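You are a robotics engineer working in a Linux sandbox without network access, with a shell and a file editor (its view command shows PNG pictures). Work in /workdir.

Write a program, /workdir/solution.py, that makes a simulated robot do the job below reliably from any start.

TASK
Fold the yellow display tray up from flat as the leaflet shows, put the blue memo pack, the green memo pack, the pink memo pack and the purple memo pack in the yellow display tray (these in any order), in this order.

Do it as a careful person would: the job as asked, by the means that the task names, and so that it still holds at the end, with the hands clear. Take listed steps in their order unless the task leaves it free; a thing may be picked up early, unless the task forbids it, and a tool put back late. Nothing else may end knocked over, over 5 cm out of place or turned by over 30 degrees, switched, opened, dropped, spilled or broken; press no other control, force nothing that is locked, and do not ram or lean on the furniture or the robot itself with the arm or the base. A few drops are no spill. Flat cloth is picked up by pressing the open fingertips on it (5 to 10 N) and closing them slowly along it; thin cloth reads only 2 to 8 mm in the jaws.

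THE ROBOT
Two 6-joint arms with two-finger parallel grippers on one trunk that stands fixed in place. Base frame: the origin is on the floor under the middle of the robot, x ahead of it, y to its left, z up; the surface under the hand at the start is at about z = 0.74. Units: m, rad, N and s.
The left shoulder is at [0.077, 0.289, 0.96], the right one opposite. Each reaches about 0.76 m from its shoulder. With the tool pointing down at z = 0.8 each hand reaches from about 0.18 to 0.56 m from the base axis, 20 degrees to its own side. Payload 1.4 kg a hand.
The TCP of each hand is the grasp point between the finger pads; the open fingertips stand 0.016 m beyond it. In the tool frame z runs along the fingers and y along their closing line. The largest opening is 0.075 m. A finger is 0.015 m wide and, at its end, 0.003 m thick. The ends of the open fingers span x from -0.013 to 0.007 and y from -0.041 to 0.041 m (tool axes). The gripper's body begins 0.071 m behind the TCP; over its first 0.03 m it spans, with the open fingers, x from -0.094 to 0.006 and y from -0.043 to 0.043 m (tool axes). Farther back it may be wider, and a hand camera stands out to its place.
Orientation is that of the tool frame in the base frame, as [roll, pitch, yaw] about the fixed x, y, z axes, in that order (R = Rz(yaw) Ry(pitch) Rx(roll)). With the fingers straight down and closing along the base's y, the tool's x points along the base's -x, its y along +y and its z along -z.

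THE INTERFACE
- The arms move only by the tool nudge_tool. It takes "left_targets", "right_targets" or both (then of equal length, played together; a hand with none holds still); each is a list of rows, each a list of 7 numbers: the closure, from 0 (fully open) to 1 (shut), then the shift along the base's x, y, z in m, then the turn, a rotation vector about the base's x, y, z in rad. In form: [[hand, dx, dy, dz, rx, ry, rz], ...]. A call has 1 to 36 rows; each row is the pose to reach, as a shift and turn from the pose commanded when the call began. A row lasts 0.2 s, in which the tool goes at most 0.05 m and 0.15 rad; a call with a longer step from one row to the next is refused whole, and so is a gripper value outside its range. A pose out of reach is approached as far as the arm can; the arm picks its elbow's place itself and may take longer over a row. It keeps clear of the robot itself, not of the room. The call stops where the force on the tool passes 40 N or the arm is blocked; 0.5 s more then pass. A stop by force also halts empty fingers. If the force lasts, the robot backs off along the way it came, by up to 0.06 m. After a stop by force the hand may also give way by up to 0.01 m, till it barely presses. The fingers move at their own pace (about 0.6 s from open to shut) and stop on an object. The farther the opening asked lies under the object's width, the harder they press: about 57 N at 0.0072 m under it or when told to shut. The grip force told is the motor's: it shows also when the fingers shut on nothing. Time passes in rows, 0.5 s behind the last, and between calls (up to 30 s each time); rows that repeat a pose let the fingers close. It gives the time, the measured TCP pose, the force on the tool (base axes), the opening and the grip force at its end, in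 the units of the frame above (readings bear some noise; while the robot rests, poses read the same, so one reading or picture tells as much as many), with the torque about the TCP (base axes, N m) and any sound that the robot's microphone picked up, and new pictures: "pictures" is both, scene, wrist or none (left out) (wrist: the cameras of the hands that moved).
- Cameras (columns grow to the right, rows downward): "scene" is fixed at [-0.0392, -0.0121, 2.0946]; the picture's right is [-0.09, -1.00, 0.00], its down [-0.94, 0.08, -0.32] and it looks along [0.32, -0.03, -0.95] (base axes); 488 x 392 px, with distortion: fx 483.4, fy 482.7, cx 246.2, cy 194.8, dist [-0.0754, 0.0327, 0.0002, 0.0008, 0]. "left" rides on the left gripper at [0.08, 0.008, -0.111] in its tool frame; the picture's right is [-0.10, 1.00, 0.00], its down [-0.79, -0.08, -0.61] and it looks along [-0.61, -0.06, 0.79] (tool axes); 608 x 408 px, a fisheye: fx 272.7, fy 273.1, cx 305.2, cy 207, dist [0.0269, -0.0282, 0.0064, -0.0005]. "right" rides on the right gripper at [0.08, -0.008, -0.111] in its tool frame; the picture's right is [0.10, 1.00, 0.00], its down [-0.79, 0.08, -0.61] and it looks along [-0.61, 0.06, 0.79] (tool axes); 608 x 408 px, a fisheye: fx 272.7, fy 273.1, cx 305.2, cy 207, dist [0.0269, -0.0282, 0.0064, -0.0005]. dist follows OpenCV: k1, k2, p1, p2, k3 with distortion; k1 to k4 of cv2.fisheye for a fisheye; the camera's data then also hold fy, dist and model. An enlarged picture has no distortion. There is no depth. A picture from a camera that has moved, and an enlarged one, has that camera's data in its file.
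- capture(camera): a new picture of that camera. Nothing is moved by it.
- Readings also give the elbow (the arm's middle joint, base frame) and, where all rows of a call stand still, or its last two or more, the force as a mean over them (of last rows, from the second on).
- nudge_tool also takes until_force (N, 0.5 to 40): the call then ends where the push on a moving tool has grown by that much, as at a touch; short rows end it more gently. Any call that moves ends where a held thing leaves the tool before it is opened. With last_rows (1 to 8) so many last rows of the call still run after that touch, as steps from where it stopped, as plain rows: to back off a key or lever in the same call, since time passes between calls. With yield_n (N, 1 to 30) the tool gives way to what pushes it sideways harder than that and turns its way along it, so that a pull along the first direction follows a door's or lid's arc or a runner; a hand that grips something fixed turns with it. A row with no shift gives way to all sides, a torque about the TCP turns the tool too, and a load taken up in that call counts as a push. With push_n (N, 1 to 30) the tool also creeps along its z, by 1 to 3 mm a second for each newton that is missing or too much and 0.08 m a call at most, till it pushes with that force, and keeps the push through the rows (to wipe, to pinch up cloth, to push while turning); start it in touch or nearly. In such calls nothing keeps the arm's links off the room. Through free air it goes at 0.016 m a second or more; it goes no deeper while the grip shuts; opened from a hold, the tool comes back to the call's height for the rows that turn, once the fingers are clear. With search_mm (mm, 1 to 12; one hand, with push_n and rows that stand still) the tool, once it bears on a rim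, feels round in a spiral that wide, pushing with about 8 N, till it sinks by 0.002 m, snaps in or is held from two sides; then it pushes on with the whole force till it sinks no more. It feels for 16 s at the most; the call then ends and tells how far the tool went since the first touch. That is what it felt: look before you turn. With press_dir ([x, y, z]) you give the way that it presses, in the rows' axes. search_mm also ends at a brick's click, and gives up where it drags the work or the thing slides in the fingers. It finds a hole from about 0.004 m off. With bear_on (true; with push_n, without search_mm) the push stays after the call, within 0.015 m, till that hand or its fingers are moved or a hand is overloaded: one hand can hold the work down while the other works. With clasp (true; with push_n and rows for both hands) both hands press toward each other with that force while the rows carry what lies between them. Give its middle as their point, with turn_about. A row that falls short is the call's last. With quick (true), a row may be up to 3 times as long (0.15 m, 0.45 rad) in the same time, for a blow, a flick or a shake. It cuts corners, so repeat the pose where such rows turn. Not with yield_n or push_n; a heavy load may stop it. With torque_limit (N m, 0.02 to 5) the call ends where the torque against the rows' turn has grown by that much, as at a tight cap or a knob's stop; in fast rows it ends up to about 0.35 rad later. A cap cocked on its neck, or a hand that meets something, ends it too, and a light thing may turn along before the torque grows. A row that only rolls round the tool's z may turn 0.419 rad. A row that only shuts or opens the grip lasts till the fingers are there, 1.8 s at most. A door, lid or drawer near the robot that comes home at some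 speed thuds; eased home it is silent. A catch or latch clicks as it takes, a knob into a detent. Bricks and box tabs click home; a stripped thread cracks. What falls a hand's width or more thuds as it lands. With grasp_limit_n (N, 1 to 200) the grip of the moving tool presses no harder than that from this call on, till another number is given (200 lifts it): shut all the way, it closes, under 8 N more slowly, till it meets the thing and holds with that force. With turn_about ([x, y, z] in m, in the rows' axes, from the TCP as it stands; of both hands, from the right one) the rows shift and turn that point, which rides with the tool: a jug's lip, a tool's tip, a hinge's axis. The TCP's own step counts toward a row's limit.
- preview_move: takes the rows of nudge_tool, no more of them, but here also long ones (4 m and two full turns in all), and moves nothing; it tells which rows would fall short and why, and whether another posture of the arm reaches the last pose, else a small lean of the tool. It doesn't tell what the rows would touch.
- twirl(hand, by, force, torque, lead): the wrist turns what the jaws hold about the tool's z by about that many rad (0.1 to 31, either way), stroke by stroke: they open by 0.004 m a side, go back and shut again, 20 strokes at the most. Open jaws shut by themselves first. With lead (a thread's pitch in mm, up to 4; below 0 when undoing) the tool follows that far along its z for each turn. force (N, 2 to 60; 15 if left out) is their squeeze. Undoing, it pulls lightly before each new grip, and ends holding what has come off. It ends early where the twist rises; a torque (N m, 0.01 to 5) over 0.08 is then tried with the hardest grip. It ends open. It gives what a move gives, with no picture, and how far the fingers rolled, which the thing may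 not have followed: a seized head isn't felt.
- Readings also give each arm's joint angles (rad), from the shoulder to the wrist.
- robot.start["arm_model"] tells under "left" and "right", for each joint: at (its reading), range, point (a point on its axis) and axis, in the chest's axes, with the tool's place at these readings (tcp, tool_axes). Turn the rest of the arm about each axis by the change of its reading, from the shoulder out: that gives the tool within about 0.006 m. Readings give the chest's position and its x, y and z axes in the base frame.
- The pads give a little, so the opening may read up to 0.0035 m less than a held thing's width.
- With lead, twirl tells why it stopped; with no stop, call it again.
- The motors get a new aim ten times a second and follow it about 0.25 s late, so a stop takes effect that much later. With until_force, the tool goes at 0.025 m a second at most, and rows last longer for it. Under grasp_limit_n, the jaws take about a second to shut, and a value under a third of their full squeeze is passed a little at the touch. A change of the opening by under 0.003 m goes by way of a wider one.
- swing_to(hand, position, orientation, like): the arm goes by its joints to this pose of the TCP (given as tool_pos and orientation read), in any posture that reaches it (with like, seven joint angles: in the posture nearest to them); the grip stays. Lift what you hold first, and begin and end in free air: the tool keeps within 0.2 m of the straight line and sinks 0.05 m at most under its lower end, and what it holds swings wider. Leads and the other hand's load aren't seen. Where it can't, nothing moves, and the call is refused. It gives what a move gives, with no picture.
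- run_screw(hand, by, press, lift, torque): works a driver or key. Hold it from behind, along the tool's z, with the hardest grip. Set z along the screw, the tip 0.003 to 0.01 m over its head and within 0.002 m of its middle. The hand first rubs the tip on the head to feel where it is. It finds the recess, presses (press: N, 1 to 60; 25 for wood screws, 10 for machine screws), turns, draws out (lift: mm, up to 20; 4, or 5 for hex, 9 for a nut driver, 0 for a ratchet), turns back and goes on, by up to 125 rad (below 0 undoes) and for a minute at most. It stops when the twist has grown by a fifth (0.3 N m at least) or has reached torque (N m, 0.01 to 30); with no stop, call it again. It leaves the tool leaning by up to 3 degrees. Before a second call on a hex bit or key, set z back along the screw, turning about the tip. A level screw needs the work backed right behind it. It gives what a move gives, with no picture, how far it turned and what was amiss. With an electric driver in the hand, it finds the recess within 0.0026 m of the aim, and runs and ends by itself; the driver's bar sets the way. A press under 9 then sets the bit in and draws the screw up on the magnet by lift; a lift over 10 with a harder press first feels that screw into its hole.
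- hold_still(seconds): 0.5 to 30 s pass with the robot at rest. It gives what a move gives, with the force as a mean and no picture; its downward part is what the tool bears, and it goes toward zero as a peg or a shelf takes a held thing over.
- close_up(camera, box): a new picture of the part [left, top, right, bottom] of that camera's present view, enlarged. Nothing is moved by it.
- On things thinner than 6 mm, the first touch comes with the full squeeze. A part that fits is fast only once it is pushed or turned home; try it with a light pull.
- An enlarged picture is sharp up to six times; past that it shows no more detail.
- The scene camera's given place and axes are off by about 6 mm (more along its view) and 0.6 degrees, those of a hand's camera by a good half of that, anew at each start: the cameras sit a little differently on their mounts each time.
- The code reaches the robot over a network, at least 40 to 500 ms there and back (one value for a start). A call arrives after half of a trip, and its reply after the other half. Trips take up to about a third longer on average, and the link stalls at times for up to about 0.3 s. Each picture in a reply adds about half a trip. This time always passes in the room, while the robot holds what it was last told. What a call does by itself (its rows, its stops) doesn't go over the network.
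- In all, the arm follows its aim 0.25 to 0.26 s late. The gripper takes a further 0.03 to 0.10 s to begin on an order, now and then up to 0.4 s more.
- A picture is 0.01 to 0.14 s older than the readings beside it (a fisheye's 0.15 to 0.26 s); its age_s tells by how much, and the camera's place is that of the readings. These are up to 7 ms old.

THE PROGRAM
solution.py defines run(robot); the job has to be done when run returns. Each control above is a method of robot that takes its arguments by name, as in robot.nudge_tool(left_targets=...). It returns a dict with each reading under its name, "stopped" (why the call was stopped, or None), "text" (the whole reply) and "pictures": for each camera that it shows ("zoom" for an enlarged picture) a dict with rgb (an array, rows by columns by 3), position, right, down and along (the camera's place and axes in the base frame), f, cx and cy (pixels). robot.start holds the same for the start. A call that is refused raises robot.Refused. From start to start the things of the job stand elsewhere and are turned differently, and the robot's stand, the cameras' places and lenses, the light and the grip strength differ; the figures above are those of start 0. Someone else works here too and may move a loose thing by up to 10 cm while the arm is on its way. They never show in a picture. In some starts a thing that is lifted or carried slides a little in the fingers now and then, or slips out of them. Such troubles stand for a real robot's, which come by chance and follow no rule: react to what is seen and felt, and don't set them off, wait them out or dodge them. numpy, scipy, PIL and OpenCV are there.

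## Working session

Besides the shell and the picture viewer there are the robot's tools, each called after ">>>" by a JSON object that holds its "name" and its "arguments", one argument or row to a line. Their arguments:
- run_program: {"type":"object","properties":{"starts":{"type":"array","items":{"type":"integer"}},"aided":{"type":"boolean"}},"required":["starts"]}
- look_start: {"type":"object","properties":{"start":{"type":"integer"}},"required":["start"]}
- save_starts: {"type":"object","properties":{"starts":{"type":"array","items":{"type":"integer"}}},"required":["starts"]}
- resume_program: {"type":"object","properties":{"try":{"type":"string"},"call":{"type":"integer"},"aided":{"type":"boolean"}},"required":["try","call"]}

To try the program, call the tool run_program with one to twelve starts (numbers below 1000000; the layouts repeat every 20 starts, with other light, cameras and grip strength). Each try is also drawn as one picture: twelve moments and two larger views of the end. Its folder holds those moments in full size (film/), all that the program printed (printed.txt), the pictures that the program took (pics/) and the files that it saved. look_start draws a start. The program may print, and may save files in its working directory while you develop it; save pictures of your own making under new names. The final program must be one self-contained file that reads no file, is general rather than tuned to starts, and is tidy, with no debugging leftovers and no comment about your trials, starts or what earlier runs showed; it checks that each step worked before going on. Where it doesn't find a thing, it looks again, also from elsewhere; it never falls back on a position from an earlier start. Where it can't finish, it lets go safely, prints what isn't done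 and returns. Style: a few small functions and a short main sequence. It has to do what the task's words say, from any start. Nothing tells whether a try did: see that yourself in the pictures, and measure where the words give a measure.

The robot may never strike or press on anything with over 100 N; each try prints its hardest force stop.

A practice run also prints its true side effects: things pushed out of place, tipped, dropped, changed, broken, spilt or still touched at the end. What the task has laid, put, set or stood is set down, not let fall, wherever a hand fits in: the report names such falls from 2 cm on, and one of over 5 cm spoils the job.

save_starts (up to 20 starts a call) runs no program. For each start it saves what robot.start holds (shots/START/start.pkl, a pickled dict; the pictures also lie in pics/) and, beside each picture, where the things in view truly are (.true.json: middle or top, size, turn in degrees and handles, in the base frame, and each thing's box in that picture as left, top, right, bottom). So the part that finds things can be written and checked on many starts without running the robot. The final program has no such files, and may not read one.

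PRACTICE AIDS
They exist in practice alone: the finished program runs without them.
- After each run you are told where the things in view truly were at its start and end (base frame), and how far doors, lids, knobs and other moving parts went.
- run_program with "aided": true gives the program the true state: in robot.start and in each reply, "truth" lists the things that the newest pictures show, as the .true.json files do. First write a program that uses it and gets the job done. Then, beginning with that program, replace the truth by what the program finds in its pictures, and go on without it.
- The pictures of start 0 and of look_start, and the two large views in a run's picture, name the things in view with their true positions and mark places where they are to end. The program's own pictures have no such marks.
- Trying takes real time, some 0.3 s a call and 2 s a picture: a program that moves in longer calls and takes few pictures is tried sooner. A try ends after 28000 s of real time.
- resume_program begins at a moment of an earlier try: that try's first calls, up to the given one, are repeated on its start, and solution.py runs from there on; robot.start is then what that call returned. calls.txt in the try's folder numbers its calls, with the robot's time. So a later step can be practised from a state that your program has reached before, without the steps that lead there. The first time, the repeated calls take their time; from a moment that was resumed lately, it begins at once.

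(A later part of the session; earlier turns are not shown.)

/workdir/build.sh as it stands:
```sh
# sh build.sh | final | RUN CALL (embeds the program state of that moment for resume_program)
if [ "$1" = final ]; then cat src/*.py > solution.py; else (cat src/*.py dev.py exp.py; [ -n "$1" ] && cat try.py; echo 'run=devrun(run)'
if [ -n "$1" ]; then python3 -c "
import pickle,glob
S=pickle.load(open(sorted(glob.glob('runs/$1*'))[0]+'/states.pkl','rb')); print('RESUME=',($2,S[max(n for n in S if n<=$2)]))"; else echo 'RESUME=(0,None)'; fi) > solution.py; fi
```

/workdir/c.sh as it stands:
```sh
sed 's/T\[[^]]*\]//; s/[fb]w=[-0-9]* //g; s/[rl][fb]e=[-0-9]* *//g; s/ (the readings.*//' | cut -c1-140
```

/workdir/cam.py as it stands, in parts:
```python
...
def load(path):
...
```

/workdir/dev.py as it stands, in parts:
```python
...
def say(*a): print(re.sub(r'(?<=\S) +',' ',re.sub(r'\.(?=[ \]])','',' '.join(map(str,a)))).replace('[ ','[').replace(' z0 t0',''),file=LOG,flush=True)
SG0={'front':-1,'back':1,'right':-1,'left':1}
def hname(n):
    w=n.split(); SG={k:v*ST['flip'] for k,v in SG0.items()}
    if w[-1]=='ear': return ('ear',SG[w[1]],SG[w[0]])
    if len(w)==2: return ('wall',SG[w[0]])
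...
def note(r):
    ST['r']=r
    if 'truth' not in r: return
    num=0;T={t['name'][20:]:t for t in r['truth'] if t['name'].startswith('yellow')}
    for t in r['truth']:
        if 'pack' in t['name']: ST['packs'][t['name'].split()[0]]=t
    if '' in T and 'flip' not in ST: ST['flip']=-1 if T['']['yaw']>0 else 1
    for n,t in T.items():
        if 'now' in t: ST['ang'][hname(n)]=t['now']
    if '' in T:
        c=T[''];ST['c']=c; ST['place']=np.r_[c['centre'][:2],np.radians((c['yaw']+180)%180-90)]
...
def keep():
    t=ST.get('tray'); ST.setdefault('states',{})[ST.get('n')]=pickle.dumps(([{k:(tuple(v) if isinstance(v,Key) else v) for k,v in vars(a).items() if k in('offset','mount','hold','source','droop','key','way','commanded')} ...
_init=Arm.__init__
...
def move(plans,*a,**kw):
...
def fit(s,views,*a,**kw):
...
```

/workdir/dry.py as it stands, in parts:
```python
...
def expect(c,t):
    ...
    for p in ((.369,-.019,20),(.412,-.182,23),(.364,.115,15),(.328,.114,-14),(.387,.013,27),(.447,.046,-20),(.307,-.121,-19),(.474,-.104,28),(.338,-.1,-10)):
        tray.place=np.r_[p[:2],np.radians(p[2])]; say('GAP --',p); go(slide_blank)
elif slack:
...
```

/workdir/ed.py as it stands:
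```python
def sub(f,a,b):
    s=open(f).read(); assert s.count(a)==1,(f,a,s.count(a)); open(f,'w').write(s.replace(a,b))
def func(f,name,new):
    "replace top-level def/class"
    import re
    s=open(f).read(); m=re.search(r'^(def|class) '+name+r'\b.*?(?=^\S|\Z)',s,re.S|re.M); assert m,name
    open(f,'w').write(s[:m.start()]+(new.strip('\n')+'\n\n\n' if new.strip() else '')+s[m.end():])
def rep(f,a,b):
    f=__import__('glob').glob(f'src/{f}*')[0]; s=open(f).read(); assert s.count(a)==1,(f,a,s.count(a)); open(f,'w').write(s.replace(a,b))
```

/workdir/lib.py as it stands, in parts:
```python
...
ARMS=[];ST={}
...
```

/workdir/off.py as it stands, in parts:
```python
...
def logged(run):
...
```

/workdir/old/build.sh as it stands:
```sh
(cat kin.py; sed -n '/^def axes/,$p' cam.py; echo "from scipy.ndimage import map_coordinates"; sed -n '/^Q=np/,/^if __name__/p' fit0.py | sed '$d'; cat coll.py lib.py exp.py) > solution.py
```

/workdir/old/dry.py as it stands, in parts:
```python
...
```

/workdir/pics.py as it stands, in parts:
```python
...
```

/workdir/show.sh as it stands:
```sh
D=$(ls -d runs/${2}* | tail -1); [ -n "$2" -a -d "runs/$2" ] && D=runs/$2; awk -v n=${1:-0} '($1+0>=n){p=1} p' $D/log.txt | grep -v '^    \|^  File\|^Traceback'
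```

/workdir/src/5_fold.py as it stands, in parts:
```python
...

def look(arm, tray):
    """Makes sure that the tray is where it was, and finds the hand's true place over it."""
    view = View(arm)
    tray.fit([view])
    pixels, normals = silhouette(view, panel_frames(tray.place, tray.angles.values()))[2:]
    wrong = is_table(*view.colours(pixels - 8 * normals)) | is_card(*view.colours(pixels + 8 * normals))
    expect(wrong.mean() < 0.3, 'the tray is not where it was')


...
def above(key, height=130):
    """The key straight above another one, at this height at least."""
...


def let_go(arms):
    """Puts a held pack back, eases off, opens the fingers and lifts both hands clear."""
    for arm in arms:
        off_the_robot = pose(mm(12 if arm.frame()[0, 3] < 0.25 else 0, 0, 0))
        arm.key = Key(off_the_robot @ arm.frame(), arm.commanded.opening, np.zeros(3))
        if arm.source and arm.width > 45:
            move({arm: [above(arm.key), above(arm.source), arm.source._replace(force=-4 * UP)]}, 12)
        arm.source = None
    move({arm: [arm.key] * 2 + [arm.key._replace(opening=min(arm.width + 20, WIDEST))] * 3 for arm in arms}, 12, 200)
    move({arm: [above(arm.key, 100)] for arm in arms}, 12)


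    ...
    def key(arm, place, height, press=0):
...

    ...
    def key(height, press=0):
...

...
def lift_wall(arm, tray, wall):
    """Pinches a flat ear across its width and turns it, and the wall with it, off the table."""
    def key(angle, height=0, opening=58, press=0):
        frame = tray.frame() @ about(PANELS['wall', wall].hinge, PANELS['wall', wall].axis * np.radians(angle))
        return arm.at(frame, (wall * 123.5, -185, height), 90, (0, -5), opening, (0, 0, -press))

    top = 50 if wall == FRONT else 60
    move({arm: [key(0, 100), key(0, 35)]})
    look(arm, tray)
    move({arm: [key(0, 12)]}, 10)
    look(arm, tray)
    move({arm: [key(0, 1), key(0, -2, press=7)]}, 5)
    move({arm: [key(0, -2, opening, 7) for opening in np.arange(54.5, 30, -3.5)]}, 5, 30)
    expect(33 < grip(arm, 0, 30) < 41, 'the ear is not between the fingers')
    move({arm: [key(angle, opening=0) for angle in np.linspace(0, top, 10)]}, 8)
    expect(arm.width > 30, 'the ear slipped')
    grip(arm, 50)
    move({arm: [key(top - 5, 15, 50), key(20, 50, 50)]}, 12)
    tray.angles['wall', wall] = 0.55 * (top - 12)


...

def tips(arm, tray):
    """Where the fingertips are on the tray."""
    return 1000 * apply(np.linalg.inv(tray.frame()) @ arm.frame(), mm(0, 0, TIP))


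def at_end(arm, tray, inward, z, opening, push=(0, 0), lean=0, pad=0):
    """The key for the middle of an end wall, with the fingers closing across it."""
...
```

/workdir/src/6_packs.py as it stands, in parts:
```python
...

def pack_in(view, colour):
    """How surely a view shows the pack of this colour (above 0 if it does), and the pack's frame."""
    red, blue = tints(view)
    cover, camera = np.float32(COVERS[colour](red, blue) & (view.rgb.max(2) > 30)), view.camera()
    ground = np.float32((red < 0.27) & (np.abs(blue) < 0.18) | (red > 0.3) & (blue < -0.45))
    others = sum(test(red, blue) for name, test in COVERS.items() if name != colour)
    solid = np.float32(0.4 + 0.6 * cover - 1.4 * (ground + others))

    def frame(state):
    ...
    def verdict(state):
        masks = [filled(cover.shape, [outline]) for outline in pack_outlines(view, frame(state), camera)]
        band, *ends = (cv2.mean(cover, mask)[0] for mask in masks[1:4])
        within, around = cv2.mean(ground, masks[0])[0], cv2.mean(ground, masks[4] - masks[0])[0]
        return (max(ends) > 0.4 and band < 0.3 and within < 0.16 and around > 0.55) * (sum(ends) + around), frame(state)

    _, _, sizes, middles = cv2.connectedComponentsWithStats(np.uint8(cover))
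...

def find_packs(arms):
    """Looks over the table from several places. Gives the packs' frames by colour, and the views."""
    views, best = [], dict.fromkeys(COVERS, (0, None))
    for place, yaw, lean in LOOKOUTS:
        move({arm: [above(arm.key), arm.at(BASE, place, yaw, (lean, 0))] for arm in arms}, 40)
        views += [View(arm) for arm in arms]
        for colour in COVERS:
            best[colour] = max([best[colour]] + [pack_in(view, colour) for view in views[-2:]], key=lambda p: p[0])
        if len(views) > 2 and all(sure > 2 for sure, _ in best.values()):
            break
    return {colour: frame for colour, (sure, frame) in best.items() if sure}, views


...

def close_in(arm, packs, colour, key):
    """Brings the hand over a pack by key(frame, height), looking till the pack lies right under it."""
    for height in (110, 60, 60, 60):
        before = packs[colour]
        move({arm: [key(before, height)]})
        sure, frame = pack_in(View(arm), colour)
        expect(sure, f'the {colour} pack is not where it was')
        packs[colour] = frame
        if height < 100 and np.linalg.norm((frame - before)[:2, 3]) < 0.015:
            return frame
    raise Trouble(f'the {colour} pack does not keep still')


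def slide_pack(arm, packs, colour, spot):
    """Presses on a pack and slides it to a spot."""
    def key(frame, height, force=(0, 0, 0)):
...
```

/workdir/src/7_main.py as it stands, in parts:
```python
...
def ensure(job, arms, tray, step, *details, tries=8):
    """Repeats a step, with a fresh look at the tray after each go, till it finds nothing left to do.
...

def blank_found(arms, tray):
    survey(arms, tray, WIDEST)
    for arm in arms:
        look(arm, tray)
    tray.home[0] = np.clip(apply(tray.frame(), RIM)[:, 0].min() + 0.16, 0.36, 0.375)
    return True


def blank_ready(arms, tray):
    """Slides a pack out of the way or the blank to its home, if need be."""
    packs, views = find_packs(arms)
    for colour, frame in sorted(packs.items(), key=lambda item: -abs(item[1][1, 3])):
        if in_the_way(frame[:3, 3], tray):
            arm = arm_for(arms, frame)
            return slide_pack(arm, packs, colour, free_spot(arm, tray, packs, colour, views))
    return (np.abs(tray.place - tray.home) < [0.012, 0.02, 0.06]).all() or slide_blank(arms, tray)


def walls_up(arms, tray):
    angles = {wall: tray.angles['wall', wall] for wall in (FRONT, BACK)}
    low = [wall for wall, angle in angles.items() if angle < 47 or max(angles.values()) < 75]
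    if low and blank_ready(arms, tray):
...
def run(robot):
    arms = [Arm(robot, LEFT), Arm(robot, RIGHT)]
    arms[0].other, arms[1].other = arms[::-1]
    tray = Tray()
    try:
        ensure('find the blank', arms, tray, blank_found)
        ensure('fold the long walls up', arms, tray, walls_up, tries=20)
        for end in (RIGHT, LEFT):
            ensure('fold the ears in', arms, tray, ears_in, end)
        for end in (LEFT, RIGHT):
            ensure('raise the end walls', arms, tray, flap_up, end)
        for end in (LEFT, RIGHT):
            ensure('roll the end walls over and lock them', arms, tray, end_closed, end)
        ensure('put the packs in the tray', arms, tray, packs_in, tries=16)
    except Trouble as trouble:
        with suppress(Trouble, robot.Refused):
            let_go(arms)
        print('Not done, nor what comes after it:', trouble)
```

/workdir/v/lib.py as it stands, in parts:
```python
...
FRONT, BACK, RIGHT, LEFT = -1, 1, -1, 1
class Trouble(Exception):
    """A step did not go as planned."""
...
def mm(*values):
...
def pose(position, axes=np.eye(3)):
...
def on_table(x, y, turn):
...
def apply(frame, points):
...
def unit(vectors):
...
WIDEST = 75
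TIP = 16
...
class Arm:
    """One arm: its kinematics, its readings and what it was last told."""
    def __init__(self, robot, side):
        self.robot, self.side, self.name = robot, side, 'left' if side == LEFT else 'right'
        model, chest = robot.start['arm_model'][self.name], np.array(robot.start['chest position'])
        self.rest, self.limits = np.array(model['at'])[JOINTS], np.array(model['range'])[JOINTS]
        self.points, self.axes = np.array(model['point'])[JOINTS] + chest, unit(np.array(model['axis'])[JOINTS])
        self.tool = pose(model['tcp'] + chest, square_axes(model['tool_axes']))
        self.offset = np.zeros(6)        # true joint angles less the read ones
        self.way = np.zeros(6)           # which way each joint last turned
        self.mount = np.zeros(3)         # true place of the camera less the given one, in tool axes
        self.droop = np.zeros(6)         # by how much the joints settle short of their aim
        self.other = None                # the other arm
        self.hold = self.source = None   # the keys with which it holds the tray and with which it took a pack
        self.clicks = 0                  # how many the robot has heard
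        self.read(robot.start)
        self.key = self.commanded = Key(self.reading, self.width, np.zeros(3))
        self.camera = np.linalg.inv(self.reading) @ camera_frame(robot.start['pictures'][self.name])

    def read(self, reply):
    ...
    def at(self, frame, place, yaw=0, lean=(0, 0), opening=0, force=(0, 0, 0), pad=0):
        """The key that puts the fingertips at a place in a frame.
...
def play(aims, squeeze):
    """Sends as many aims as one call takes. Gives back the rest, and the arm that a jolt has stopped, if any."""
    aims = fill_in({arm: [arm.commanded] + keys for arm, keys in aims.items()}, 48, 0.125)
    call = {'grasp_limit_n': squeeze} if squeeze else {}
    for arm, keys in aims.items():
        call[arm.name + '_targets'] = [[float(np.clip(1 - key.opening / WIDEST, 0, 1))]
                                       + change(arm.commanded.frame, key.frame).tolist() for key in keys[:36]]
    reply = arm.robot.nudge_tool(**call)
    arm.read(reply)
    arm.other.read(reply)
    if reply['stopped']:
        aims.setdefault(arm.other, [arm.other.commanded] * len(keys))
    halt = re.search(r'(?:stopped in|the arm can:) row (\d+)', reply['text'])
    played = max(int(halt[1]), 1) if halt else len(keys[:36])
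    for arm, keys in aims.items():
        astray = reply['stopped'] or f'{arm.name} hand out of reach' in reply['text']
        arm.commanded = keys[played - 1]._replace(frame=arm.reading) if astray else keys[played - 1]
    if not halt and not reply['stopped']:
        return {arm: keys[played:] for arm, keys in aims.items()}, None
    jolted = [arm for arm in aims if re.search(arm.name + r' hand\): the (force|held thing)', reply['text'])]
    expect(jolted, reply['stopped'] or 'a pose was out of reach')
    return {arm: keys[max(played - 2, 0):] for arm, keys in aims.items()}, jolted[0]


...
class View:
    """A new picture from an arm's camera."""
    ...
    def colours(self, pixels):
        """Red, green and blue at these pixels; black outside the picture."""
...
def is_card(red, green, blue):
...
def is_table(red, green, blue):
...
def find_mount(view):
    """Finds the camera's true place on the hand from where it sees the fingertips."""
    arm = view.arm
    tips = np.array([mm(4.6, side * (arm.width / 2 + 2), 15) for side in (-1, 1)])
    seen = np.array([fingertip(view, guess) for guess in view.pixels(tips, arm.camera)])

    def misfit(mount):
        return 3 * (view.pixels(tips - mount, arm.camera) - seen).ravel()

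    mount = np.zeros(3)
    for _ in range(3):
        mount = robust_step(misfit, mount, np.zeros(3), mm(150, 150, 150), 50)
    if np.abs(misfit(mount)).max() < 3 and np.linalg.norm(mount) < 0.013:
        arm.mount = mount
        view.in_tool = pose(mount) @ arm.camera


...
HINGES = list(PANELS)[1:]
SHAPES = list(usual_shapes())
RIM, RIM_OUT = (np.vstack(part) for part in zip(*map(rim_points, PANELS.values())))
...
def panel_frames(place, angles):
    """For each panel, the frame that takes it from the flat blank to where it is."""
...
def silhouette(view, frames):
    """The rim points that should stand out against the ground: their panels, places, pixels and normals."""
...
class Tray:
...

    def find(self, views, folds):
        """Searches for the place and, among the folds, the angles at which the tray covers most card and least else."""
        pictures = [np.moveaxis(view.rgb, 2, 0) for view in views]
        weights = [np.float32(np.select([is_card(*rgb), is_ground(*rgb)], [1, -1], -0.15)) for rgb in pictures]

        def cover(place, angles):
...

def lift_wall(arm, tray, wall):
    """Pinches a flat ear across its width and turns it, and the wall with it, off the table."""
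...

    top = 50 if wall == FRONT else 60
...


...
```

```bash
cd /workdir && for d in runs/05[6789]*; do grep -B2 'TROUBLE walls_up' $d/log.txt | grep -v '^--' | sh c.sh | cut -c1-100 | paste - - - | grep -v 'not where' | sed "s|^|${d#runs/} |; s/## TROUBLE walls_up Trouble//; s/nudge_tool//; s/lift_wall//g" | cut -c1-260; done
```

```text
056_start4 102 :615 R[121 -186 4] e[-1 -1 4] F[4 2 6] w34.7  	103 :616 R[117 -185 2] e[-5 0 2] F[-0 -0 10] w0.0  	('the ear is not between the fingers')
056_start4   !! 119  ['stopped in row 22 (right hand): the held thing left the tool; the commanded po	120 :617 R[113 -184 21] e[1 1 1] F[2 -0 1] w0.0  bw=20	('the ear slipped')
056_start5   !! 93  ['stopped in row 16 (right hand): the held thing left the tool; the commanded pos	94 :617 R[113 -183 24] e[2 1 3] F[1 -0 3] w0.0  bw=9	('the ear slipped')
056_start9   !! 72  ['stopped in row 12 (right hand): the held thing left the tool; the commanded pos	73 :617 R[111 -187 21] e[-1 -1 1] F[1 1 2] w0.0  bw=4	('the ear slipped')
057_start13   !! 64  ['stopped in row 11 (right hand): the held thing left the tool; the commanded pos	65 :617 R[-114 -185 18] e[0 1 0] F[-4 -1 2] w0.0  	('the ear slipped')
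057_start13   !! 74  ["right hand out of reach, approached as far as the arm can: row 12 (row 12: the 	74 :610 R[-129 -186 53] e[-4 -1 18] F[-0 -1 2] w58.3  	('a pose was out of reach')
057_start13   !! 83  ["right hand out of reach, approached as far as the arm can: row 12 (row 12: the 	83 :610 R[-129 -183 50] e[-3 2 15] F[1 -1 2] w57.9  	('a pose was out of reach')
057_start4 102 :615 R[122 -185 4] e[-0 -0 4] F[3 1 5] w34.2  	103 :616 R[119 -186 2] e[-3 -1 2] F[-2 -0 10] w0.3  	('the ear is not between the fingers')
057_start4 117 :615 R[122 -185 5] e[-0 -0 5] F[4 -0 6] w34.7  	118 :616 R[119 -184 2] e[-3 1 2] F[-2 -1 10] w0.0  	('the ear is not between the fingers')
057_start4   !! 133  ['stopped in row 5 (left hand): the force on the tool passed its limit at 40 N	134 :616 R[120 -186 3] e[-2 -1 3] F[-8 -2 10] w0.0  	('the ear is not between the fingers')
057_start4 148 :615 R[122 -188 4] e[-0 -2 4] F[3 2 6] w33.9  	149 :616 R[118 -189 2] e[-4 -3 2] F[-2 -1 10] w0.0  	('the ear is not between the fingers')
059_start26   !! 81  ['stopped in row 14 (left hand): the held thing left the tool; the commanded pose	82 :617 L[111 188 20] e[-2 3 -1] F[0 0 2] w0.4  bw=5	('the ear slipped')
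059_start33 86 :615 L[-116 185 9] e[7 -1 11] F[-6 -0 30] w45.0  	87 :616 L[-116 185 8] e[6 -0 10] F[-6 0 29] w45.0  	('the ear is not between the fingers')
059_start33   !! 152  ['stopped in row 21 (right hand): the held thing left the tool; the commanded po	153 :617 R[117 -182 23] e[4 3 2] F[2 0 2] w0.0  bw=17	('the ear slipped')
059_start33 289 :615 R[114 -187 3] e[-9 -2 5] F[-5 -2 14] w33.8  	290 :616 R[112 -188 3] e[-11 -3 5] F[-4 -2 12] w2.3  	('the ear is not between the fingers')
```

```bash
cd /workdir && sh show.sh 255 059_start26 | grep 'pack \|packs \|##' | cut -c1-200 | head -24; python3 - <<'E'
import pickle
st,V=pickle.load(open('/workdir/runs/059_start26/views.pkl','rb'))
print([v['n'] for v in V if 'close_in' in v['who']])
E
```

```text
## end_closed (-1,) done 257
   packs 4 bl[438 372 0]48 T[420 363 0]49 gr[666 212 -14]131 T[627 207 0]126 pi[517 -484 -1]94 T[508 -473 0]94 pu[718 -451 -8]123 T[695 -434 0]127
   pack 266 2.78 bl[435 368 -7]49 T[420 363 0]49
   pack 268 2.76 bl[436 363 -6]47 T[420 363 0]49
## packs_in () went 275
   packs 4 bl[433 50 -1]87 T[407 67 3]90 gr[660 182 -7]131 T[627 207 0]126 pi[521 -484 0]91 T[508 -473 0]94 pu[728 -455 -10]126 T[695 -434 0]127
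   pack 288 2.66 gr[645 190 -6]126 T[627 207 0]126
   pack 290 0 0
## TROUBLE packs_in Trouble('the green pack is not where it was')
   packs 4 bl[438 62 -13]87 T[407 67 3]90 gr[683 228 -18]120 T[627 207 0]126 pi[518 -485 -1]93 T[508 -473 0]94 pu[724 -456 -11]126 T[695 -434 0]127
   pack 303 2.7 gr[647 187 -8]126 T[627 207 0]126
   pack 305 0 0
## TROUBLE packs_in Trouble('the green pack is not where it was')
   packs 4 bl[436 58 -9]88 T[407 67 3]90 gr[676 218 -12]120 T[627 207 0]126 pi[523 -486 -8]90 T[508 -473 0]94 pu[719 -455 -7]124 T[695 -434 0]127
   pack 318 2.65 gr[647 188 -9]127 T[627 207 0]126
   pack 320 0 0
## TROUBLE packs_in Trouble('the green pack is not where it was')
   packs 4 bl[436 60 -13]86 T[407 67 3]90 gr[675 212 -11]124 T[627 207 0]126 pi[517 -485 -2]91 T[508 -473 0]94 pu[721 -457 -9]126 T[695 -434 0]127
   pack 333 2.69 gr[648 189 -9]124 T[627 207 0]126
   pack 335 0 0
## TROUBLE packs_in Trouble('the green pack is not where it was')
   packs 6 bl[440 60 -15]87 T[407 67 3]90 gr[678 218 0]121 T[627 207 0]126 pi[518 -486 -6]93 T[508 -473 0]94 pu[717 -456 -8]124 T[695 -434 0]127
   pack 351 2.69 gr[647 189 -7]126 T[627 207 0]126
   pack 353 0 0
[13, 15, 266, 268, 288, 290, 303, 305, 318, 320, 333, 335, 351, 353, 369, 371, 384, 386, 399, 401, 414, 416, 432, 434, 450, 452, 472, 474, 489, 491, 512, 514, 529, 531]
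```

```bash
cd /workdir && python3 pics.py 059_start26 2 0.9 288 290; cat > t1.py <<'E'
RESUME=(0,None)
exec(open('off.py').read())
s=open('src/6_packs.py').read(); s=s[s.index('def pack_in'):s.index('def find_packs')].replace("        return (max(ends)","        print(np.round([band,*ends,within,around],2)*100,state*[1e3,1e3,57.3,1e3])\n        return (max(ends)"); exec(s)
V=logged('059_start26')
for n in(288,290,305,320): V[n].arm.offset=V[n].w['offset']; print(n,pack_in(V[n],'green')[0])
E
OMP_NUM_THREADS=1 timeout 300 python3 t1.py
```

```text
[ 5. 81. 88. 13. 95.] [644.1 191.7 306.5  -5. ]
[ 4. 93. 81. 11. 91.] [642.5 191.6 125.7 -10. ]
288 2.6518159470619858
[ 3. 80. 68. 19. 91.] [644.  194.  305.   -6.2]
[ 5. 68. 80. 20. 91.] [643.8 193.9 125.7  -5. ]
290 0
[ 5. 80. 67. 20. 94.] [643.3 192.  305.8  -2.5]
[ 4. 72. 80. 18. 92.] [643.2 191.9 124.3  -6.2]
305 0
[ 3. 79. 65. 20. 91.] [643.7 191.4 304.3  -7.5]
[ 5. 61. 80. 21. 92.] [643.1 191.1 125.7  -3.8]
320 0
```

View /workdir/v/a.png

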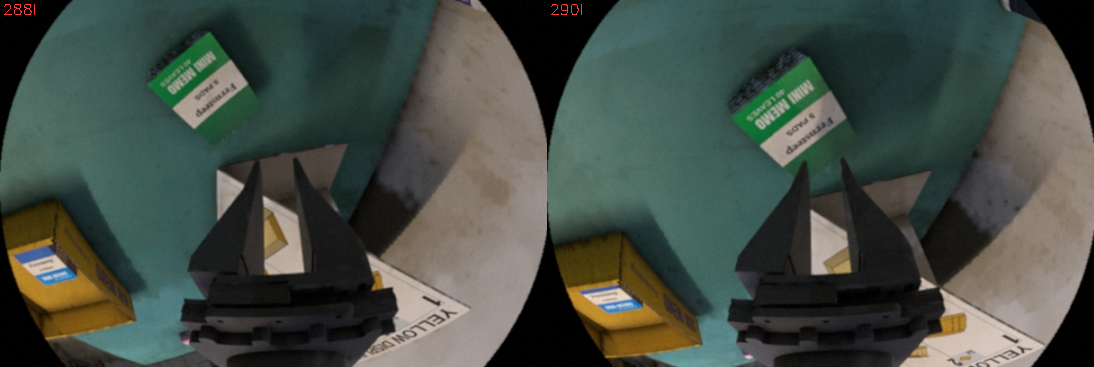

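```bash
cd /workdir && cp -r src old/src059 && cat > e.py <<'E'
from ed import *
rep('6','''        return (max(ends) > 0.4 and band < 0.3 and within < 0.16 and around > 0.55) * (sum(ends) + around), frame(state)
''','''        likely = max(ends) > 0.4 and band < 0.3 and within < 0.16 + 0.2 * min(ends) and around > 0.55
        return likely * (sum(ends) + around), frame(state)
''')
func('src/6_packs.py','close_in','''
def close_in(arm, packs, colour, key):
    """Brings the hand over a pack by key(frame, height), looking till the pack lies right under it."""
    for height in (110, 60, 75, 60, 90):
        before = packs[colour]
        move({arm: [key(before, height)]})
        sure, frame = pack_in(View(arm), colour)
        if sure:
            packs[colour] = frame
            if height < 100 and np.linalg.norm((frame - before)[:2, 3]) < 0.015:
                return frame
        elif height > 100:
            break
    raise Trouble(f'the {colour} pack is not where it was')
''')
func('src/5_fold.py','look','''
def look(arm, tray):
    """Makes sure that the tray is where it was, and finds the hand's true place over it."""
    view = View(arm)
    tray.fit([view])
    expect(tray.shows_in(view), 'the tray is not where it was')
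''')
func('src/5_fold.py','survey','''
def overhead(arms, shift=0):
    """Views down on the tray, by one hand from the front and by the other from the back."""
    posts = {LEFT: ((315, -170, 170), 60), RIGHT: ((455, -170, 165), 105)}
    move({arm: [above(arm.key), arm.at(on_table(0, shift, 0), *posts[arm.side], (-5, -5))] for arm in arms})
    return [View(arm) for arm in arms]


def survey(arms, tray):
    """Finds how the tray lies and how far it is folded."""
    for arm in arms:
        arm.offset = arm.overhead_offset
        arm.key = arm.key._replace(frame=arm.frame())
    tray.find(overhead(arms), SHAPES)
''')
func('src/5_fold.py','slide_blank','''
def on_end(arm, tray, place, height, opening=0, press=0):
    """The key over a handy spot of the arm's own end of the blank, if that lay at this place."""
    u = np.clip(360 - 1000 * apply(tray.frame(), mm(0, arm.side * 192, 0))[0], -70, 60)
    return arm.at(on_table(*place), (u, -192, height), 60, (-10, -8), opening, (0, 0, -press))


def slide_blank(arms, tray):
    """Presses on both ends of the blank and slides it to its home, pulling harder where a hand lags."""
    def pulling(arm, places):
        keys = [on_end(arm, tray, place, 3) for place in places]
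        lag = (keys[-1].frame - arm.frame())[:3, 3] * [1, 1, 0]
        return [key._replace(force=arm.key.force + unit(lag) * min(4, 300 * np.linalg.norm(lag))) for key in keys]

    move({arm: [on_end(arm, tray, tray.place, 40)] for arm in arms})
    for arm in arms:
        look(arm, tray)
    move({arm: [on_end(arm, tray, tray.place, 3, press=press) for press in (0, 10)] for arm in arms}, 8)
    for places in (np.linspace(tray.place, tray.home, 5), [tray.home], [tray.home]):
        move({arm: pulling(arm, places) for arm in arms}, 8)
    tray.place = tray.home
''')
rep('5','''    move({arm: [key(0, -2, opening, 7) for opening in np.arange(54.5, 30, -3.5)]}, 5, 30)
''','''    level = max(-2, tips(arm, tray)[2] - 4)
    move({arm: [key(0, level, opening, 7) for opening in np.arange(54.5, 30, -3.5)]}, 5, 30)
''')
func('src/5_fold.py','tips','')
rep('5','''def let_go(arms):''','''def tips(arm, tray):
    """Where the fingertips are on the tray."""
    return 1000 * apply(np.linalg.inv(tray.frame()) @ arm.frame(), mm(0, 0, TIP))


def let_go(arms):''')
rep('3','''    def find(self, views, folds):''','''    def shows_in(self, view):
        """Whether the view has card within the tray's outline and none round it."""
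        pixels, normals = silhouette(view, panel_frames(self.place, self.angles.values()))[2:]
        wrong = is_table(*view.colours(pixels - 8 * normals)) | is_card(*view.colours(pixels + 8 * normals))
        return wrong.mean() < 0.3

    def find(self, views, folds):''')
rep('3','''        arm.mount = mount
        view.in_tool = pose(mount) @ arm.camera
''','''        arm.mount = mount
''')
rep('2','''        self.way = np.zeros(6) ''','''        self.overhead_offset = np.zeros(6)
        self.way = np.zeros(6) ''')
func('src/7_main.py','blank_found','''
def blank_found(arms, tray):
    for shift in (0, 0.08, -0.08):
        views = overhead(arms, shift)
        tray.angles = dict.fromkeys(HINGES, 0.0)
        tray.find(views, [])
        if all(map(tray.shows_in, views)):
            return True
    raise Trouble('it is not in sight')


def hands_found(arms, tray):
    """Measures against the flat blank where the cameras sit on the hands and where these truly are overhead."""
    move({arm: [on_end(arm, tray, tray.place, 60, WIDEST)] * 3 for arm in arms})
    for arm in arms:
        find_mount(View(arm))
    tray.find(overhead(arms), [])
    for arm in arms:
        arm.overhead_offset = arm.offset
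    return True
''')
rep('7','''        ensure('fold the long''','''        ensure('measure the hands against the blank', arms, tray, hands_found)
        ensure('fold the long''')
rep('7','[Arm(robot, LEFT), Arm(robot, RIGHT)]','[Arm(robot, RIGHT), Arm(robot, LEFT)]')
rep('7','tries=16','tries=24')
sub('dev.py',"'way','commanded')} for a in ARMS]","'way','commanded','overhead_offset')} for a in sorted(ARMS,key=lambda a:-a.side)]")
sub('dev.py',"for t in r['truth'] if t['name'].startswith('yellow')}","for t in r['truth'] if t['name'].startswith('yellow') and not(len(t['name'])<21 and t['centre'][2]>.83)}")
open('exp.py','a').write('''_fm=find_mount
def find_mount(v): _fm(v); say('   mount',v.arm.name,v.arm.mount*1e3)
''')
E
PYTHONPATH=. python3 e.py; cat dry.py
```

```text
# dry.py home_x [slack wall] : offline reach/gap check of the fold
import sys,json,pickle,os
os.system('cat src/*.py dev.py > v/lib.py'); os.chdir('v'); RESUME=(0,None); exec(compile(open('lib.py').read(),'v/lib.py','exec')); os.chdir('..')
n=10
class Fake:
    Refused=KeyError
    def __init__(s):
        s.start=pickle.load(open(f'shots/{n}/start.pkl','rb')); s.r=dict(s.start,text='clock',stopped=None)
    def nudge_tool(s,**kw):
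        for a in ARMS:
            if a.name+'_targets' not in kw: continue
            q=ST['plan'][a];T=a.forward(q)[0]; s.r[a.name+'_tool_pos']=T[:3,3]; s.r[a.name+'_orientation']=Rotation.from_matrix(T[:3,:3]).as_euler('xyz'); s.r[a.name+'_joint angles']=np.insert(q,2,0); s.r[a.name+'_grip_width']=0.075*(1-kw[a.name+'_targets'][-1][0])
        return s.r
    def capture(s,**kw): return s.r
def expect(c,t):
    if not c and 'reach' in t: ST['far']=ST.get('far',set())|{[f.name for f in traceback.extract_stack()][-5]}
def look(*a): pass
def blank_ready(*a): return True
ST['fake']=1; robot=Spy(Fake()); arms=L,R=Arm(robot,LEFT),Arm(robot,RIGHT); L.other,R.other=R,L; tray=Tray(); Tray.find=lambda *a:None
tray.place=tray.home=np.array([float(sys.argv[1]),0,0]); slack=int((sys.argv+[1])[2])
def go(step,*a): step(arms,tray,*a); let_go(arms); survey(arms,tray)
survey(arms,tray)
if slack==2:
    for p in ((.369,-.019,20),(.412,-.182,23),(.364,.115,15),(.328,.114,-14),(.387,.013,27),(.447,.046,-20),(.307,-.121,-19),(.474,-.104,28),(.338,-.1,-10)):
        tray.place=np.r_[p[:2],np.radians(p[2])]; say('GAP --',p); go(slide_blank)
elif slack:
    go(walls_up); tray.angles['wall',slack]=56
    def slack_wall(t): return slack
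    for e in(RIGHT,LEFT): go(ears_in,e); tray.angles['wall',slack]=56
    for e in(LEFT,RIGHT): go(flap_up,e)
    for e in(LEFT,RIGHT): go(end_closed,e)
else:
    for x,y,t in((.21,-.38,0),(.22,-.25,0),(.24,-.52,0),(.71,-.2,0),(.7,-.43,0),(.45,-.15,0),(.3,-.3,0),(.3,-.55,-.6),(.3,-.55,.9),(.3,-.55,1.1),(.52,-.3,1.9),(.52,-.3,1.7),(.44,-.55,0)):
        F=on_table(x,y,t); say('GAP --',x,y,t)
        def pack_in(v,c): return 3,F
        p,V=find_packs(arms)
        if graspable(R,tray,{'pink':F},'pink'): pick_pack(R,p,'pink'); lay_pack(R,tray,(41 if t>1 else -41,-47))
        else: slide_pack(R,p,'pink',np.array([.4,-.4,.74]))
        let_go(arms); survey(arms,tray)
T=open('v/log.txt').read()
print('\n'.join(l for l in T.split('\n') if 'GAP' in l or 'LIMIT' in l)[:1500] or 'dry ok',ST.get('far',''))
```

```bash
cd /workdir && cat > e.py <<'E'
from ed import *
rep('5','''        arm.key = arm.key._replace(frame=arm.frame())
    tray.find(overhead''','''    tray.find(overhead''')
rep('7','''        arm.overhead_offset = arm.offset
''','''        arm.overhead_offset = arm.offset
    tray.home[0] = np.clip(apply(tray.frame(), RIM)[:, 0].min() + 0.16, 0.36, 0.375)
''')
E
PYTHONPATH=. python3 e.py; for a in "0.36 1" "0.375 1" "0.36 2"; do OMP_NUM_THREADS=1 timeout 150 python3 dry.py $a | grep -v 'BODY bend' | cut -c1-100 | head -20; done; sh build.sh; awk 'length>120{print FILENAME": "FNR}' src/*.py
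```

```text
dry ok 
dry ok 
GAP -- (0.369, -0.019, 20)
GAP -- (0.412, -0.182, 23)
GAP -- (0.364, 0.115, 15)
GAP -- (0.328, 0.114, -14)
GAP -- (0.387, 0.013, 27)
GAP -- (0.447, 0.046, -20)
GAP -- (0.307, -0.121, -19)
GAP -- (0.474, -0.104, 28)
GAP -- (0.338, -0.1, -10) 
src/3_tray.py: 77
```

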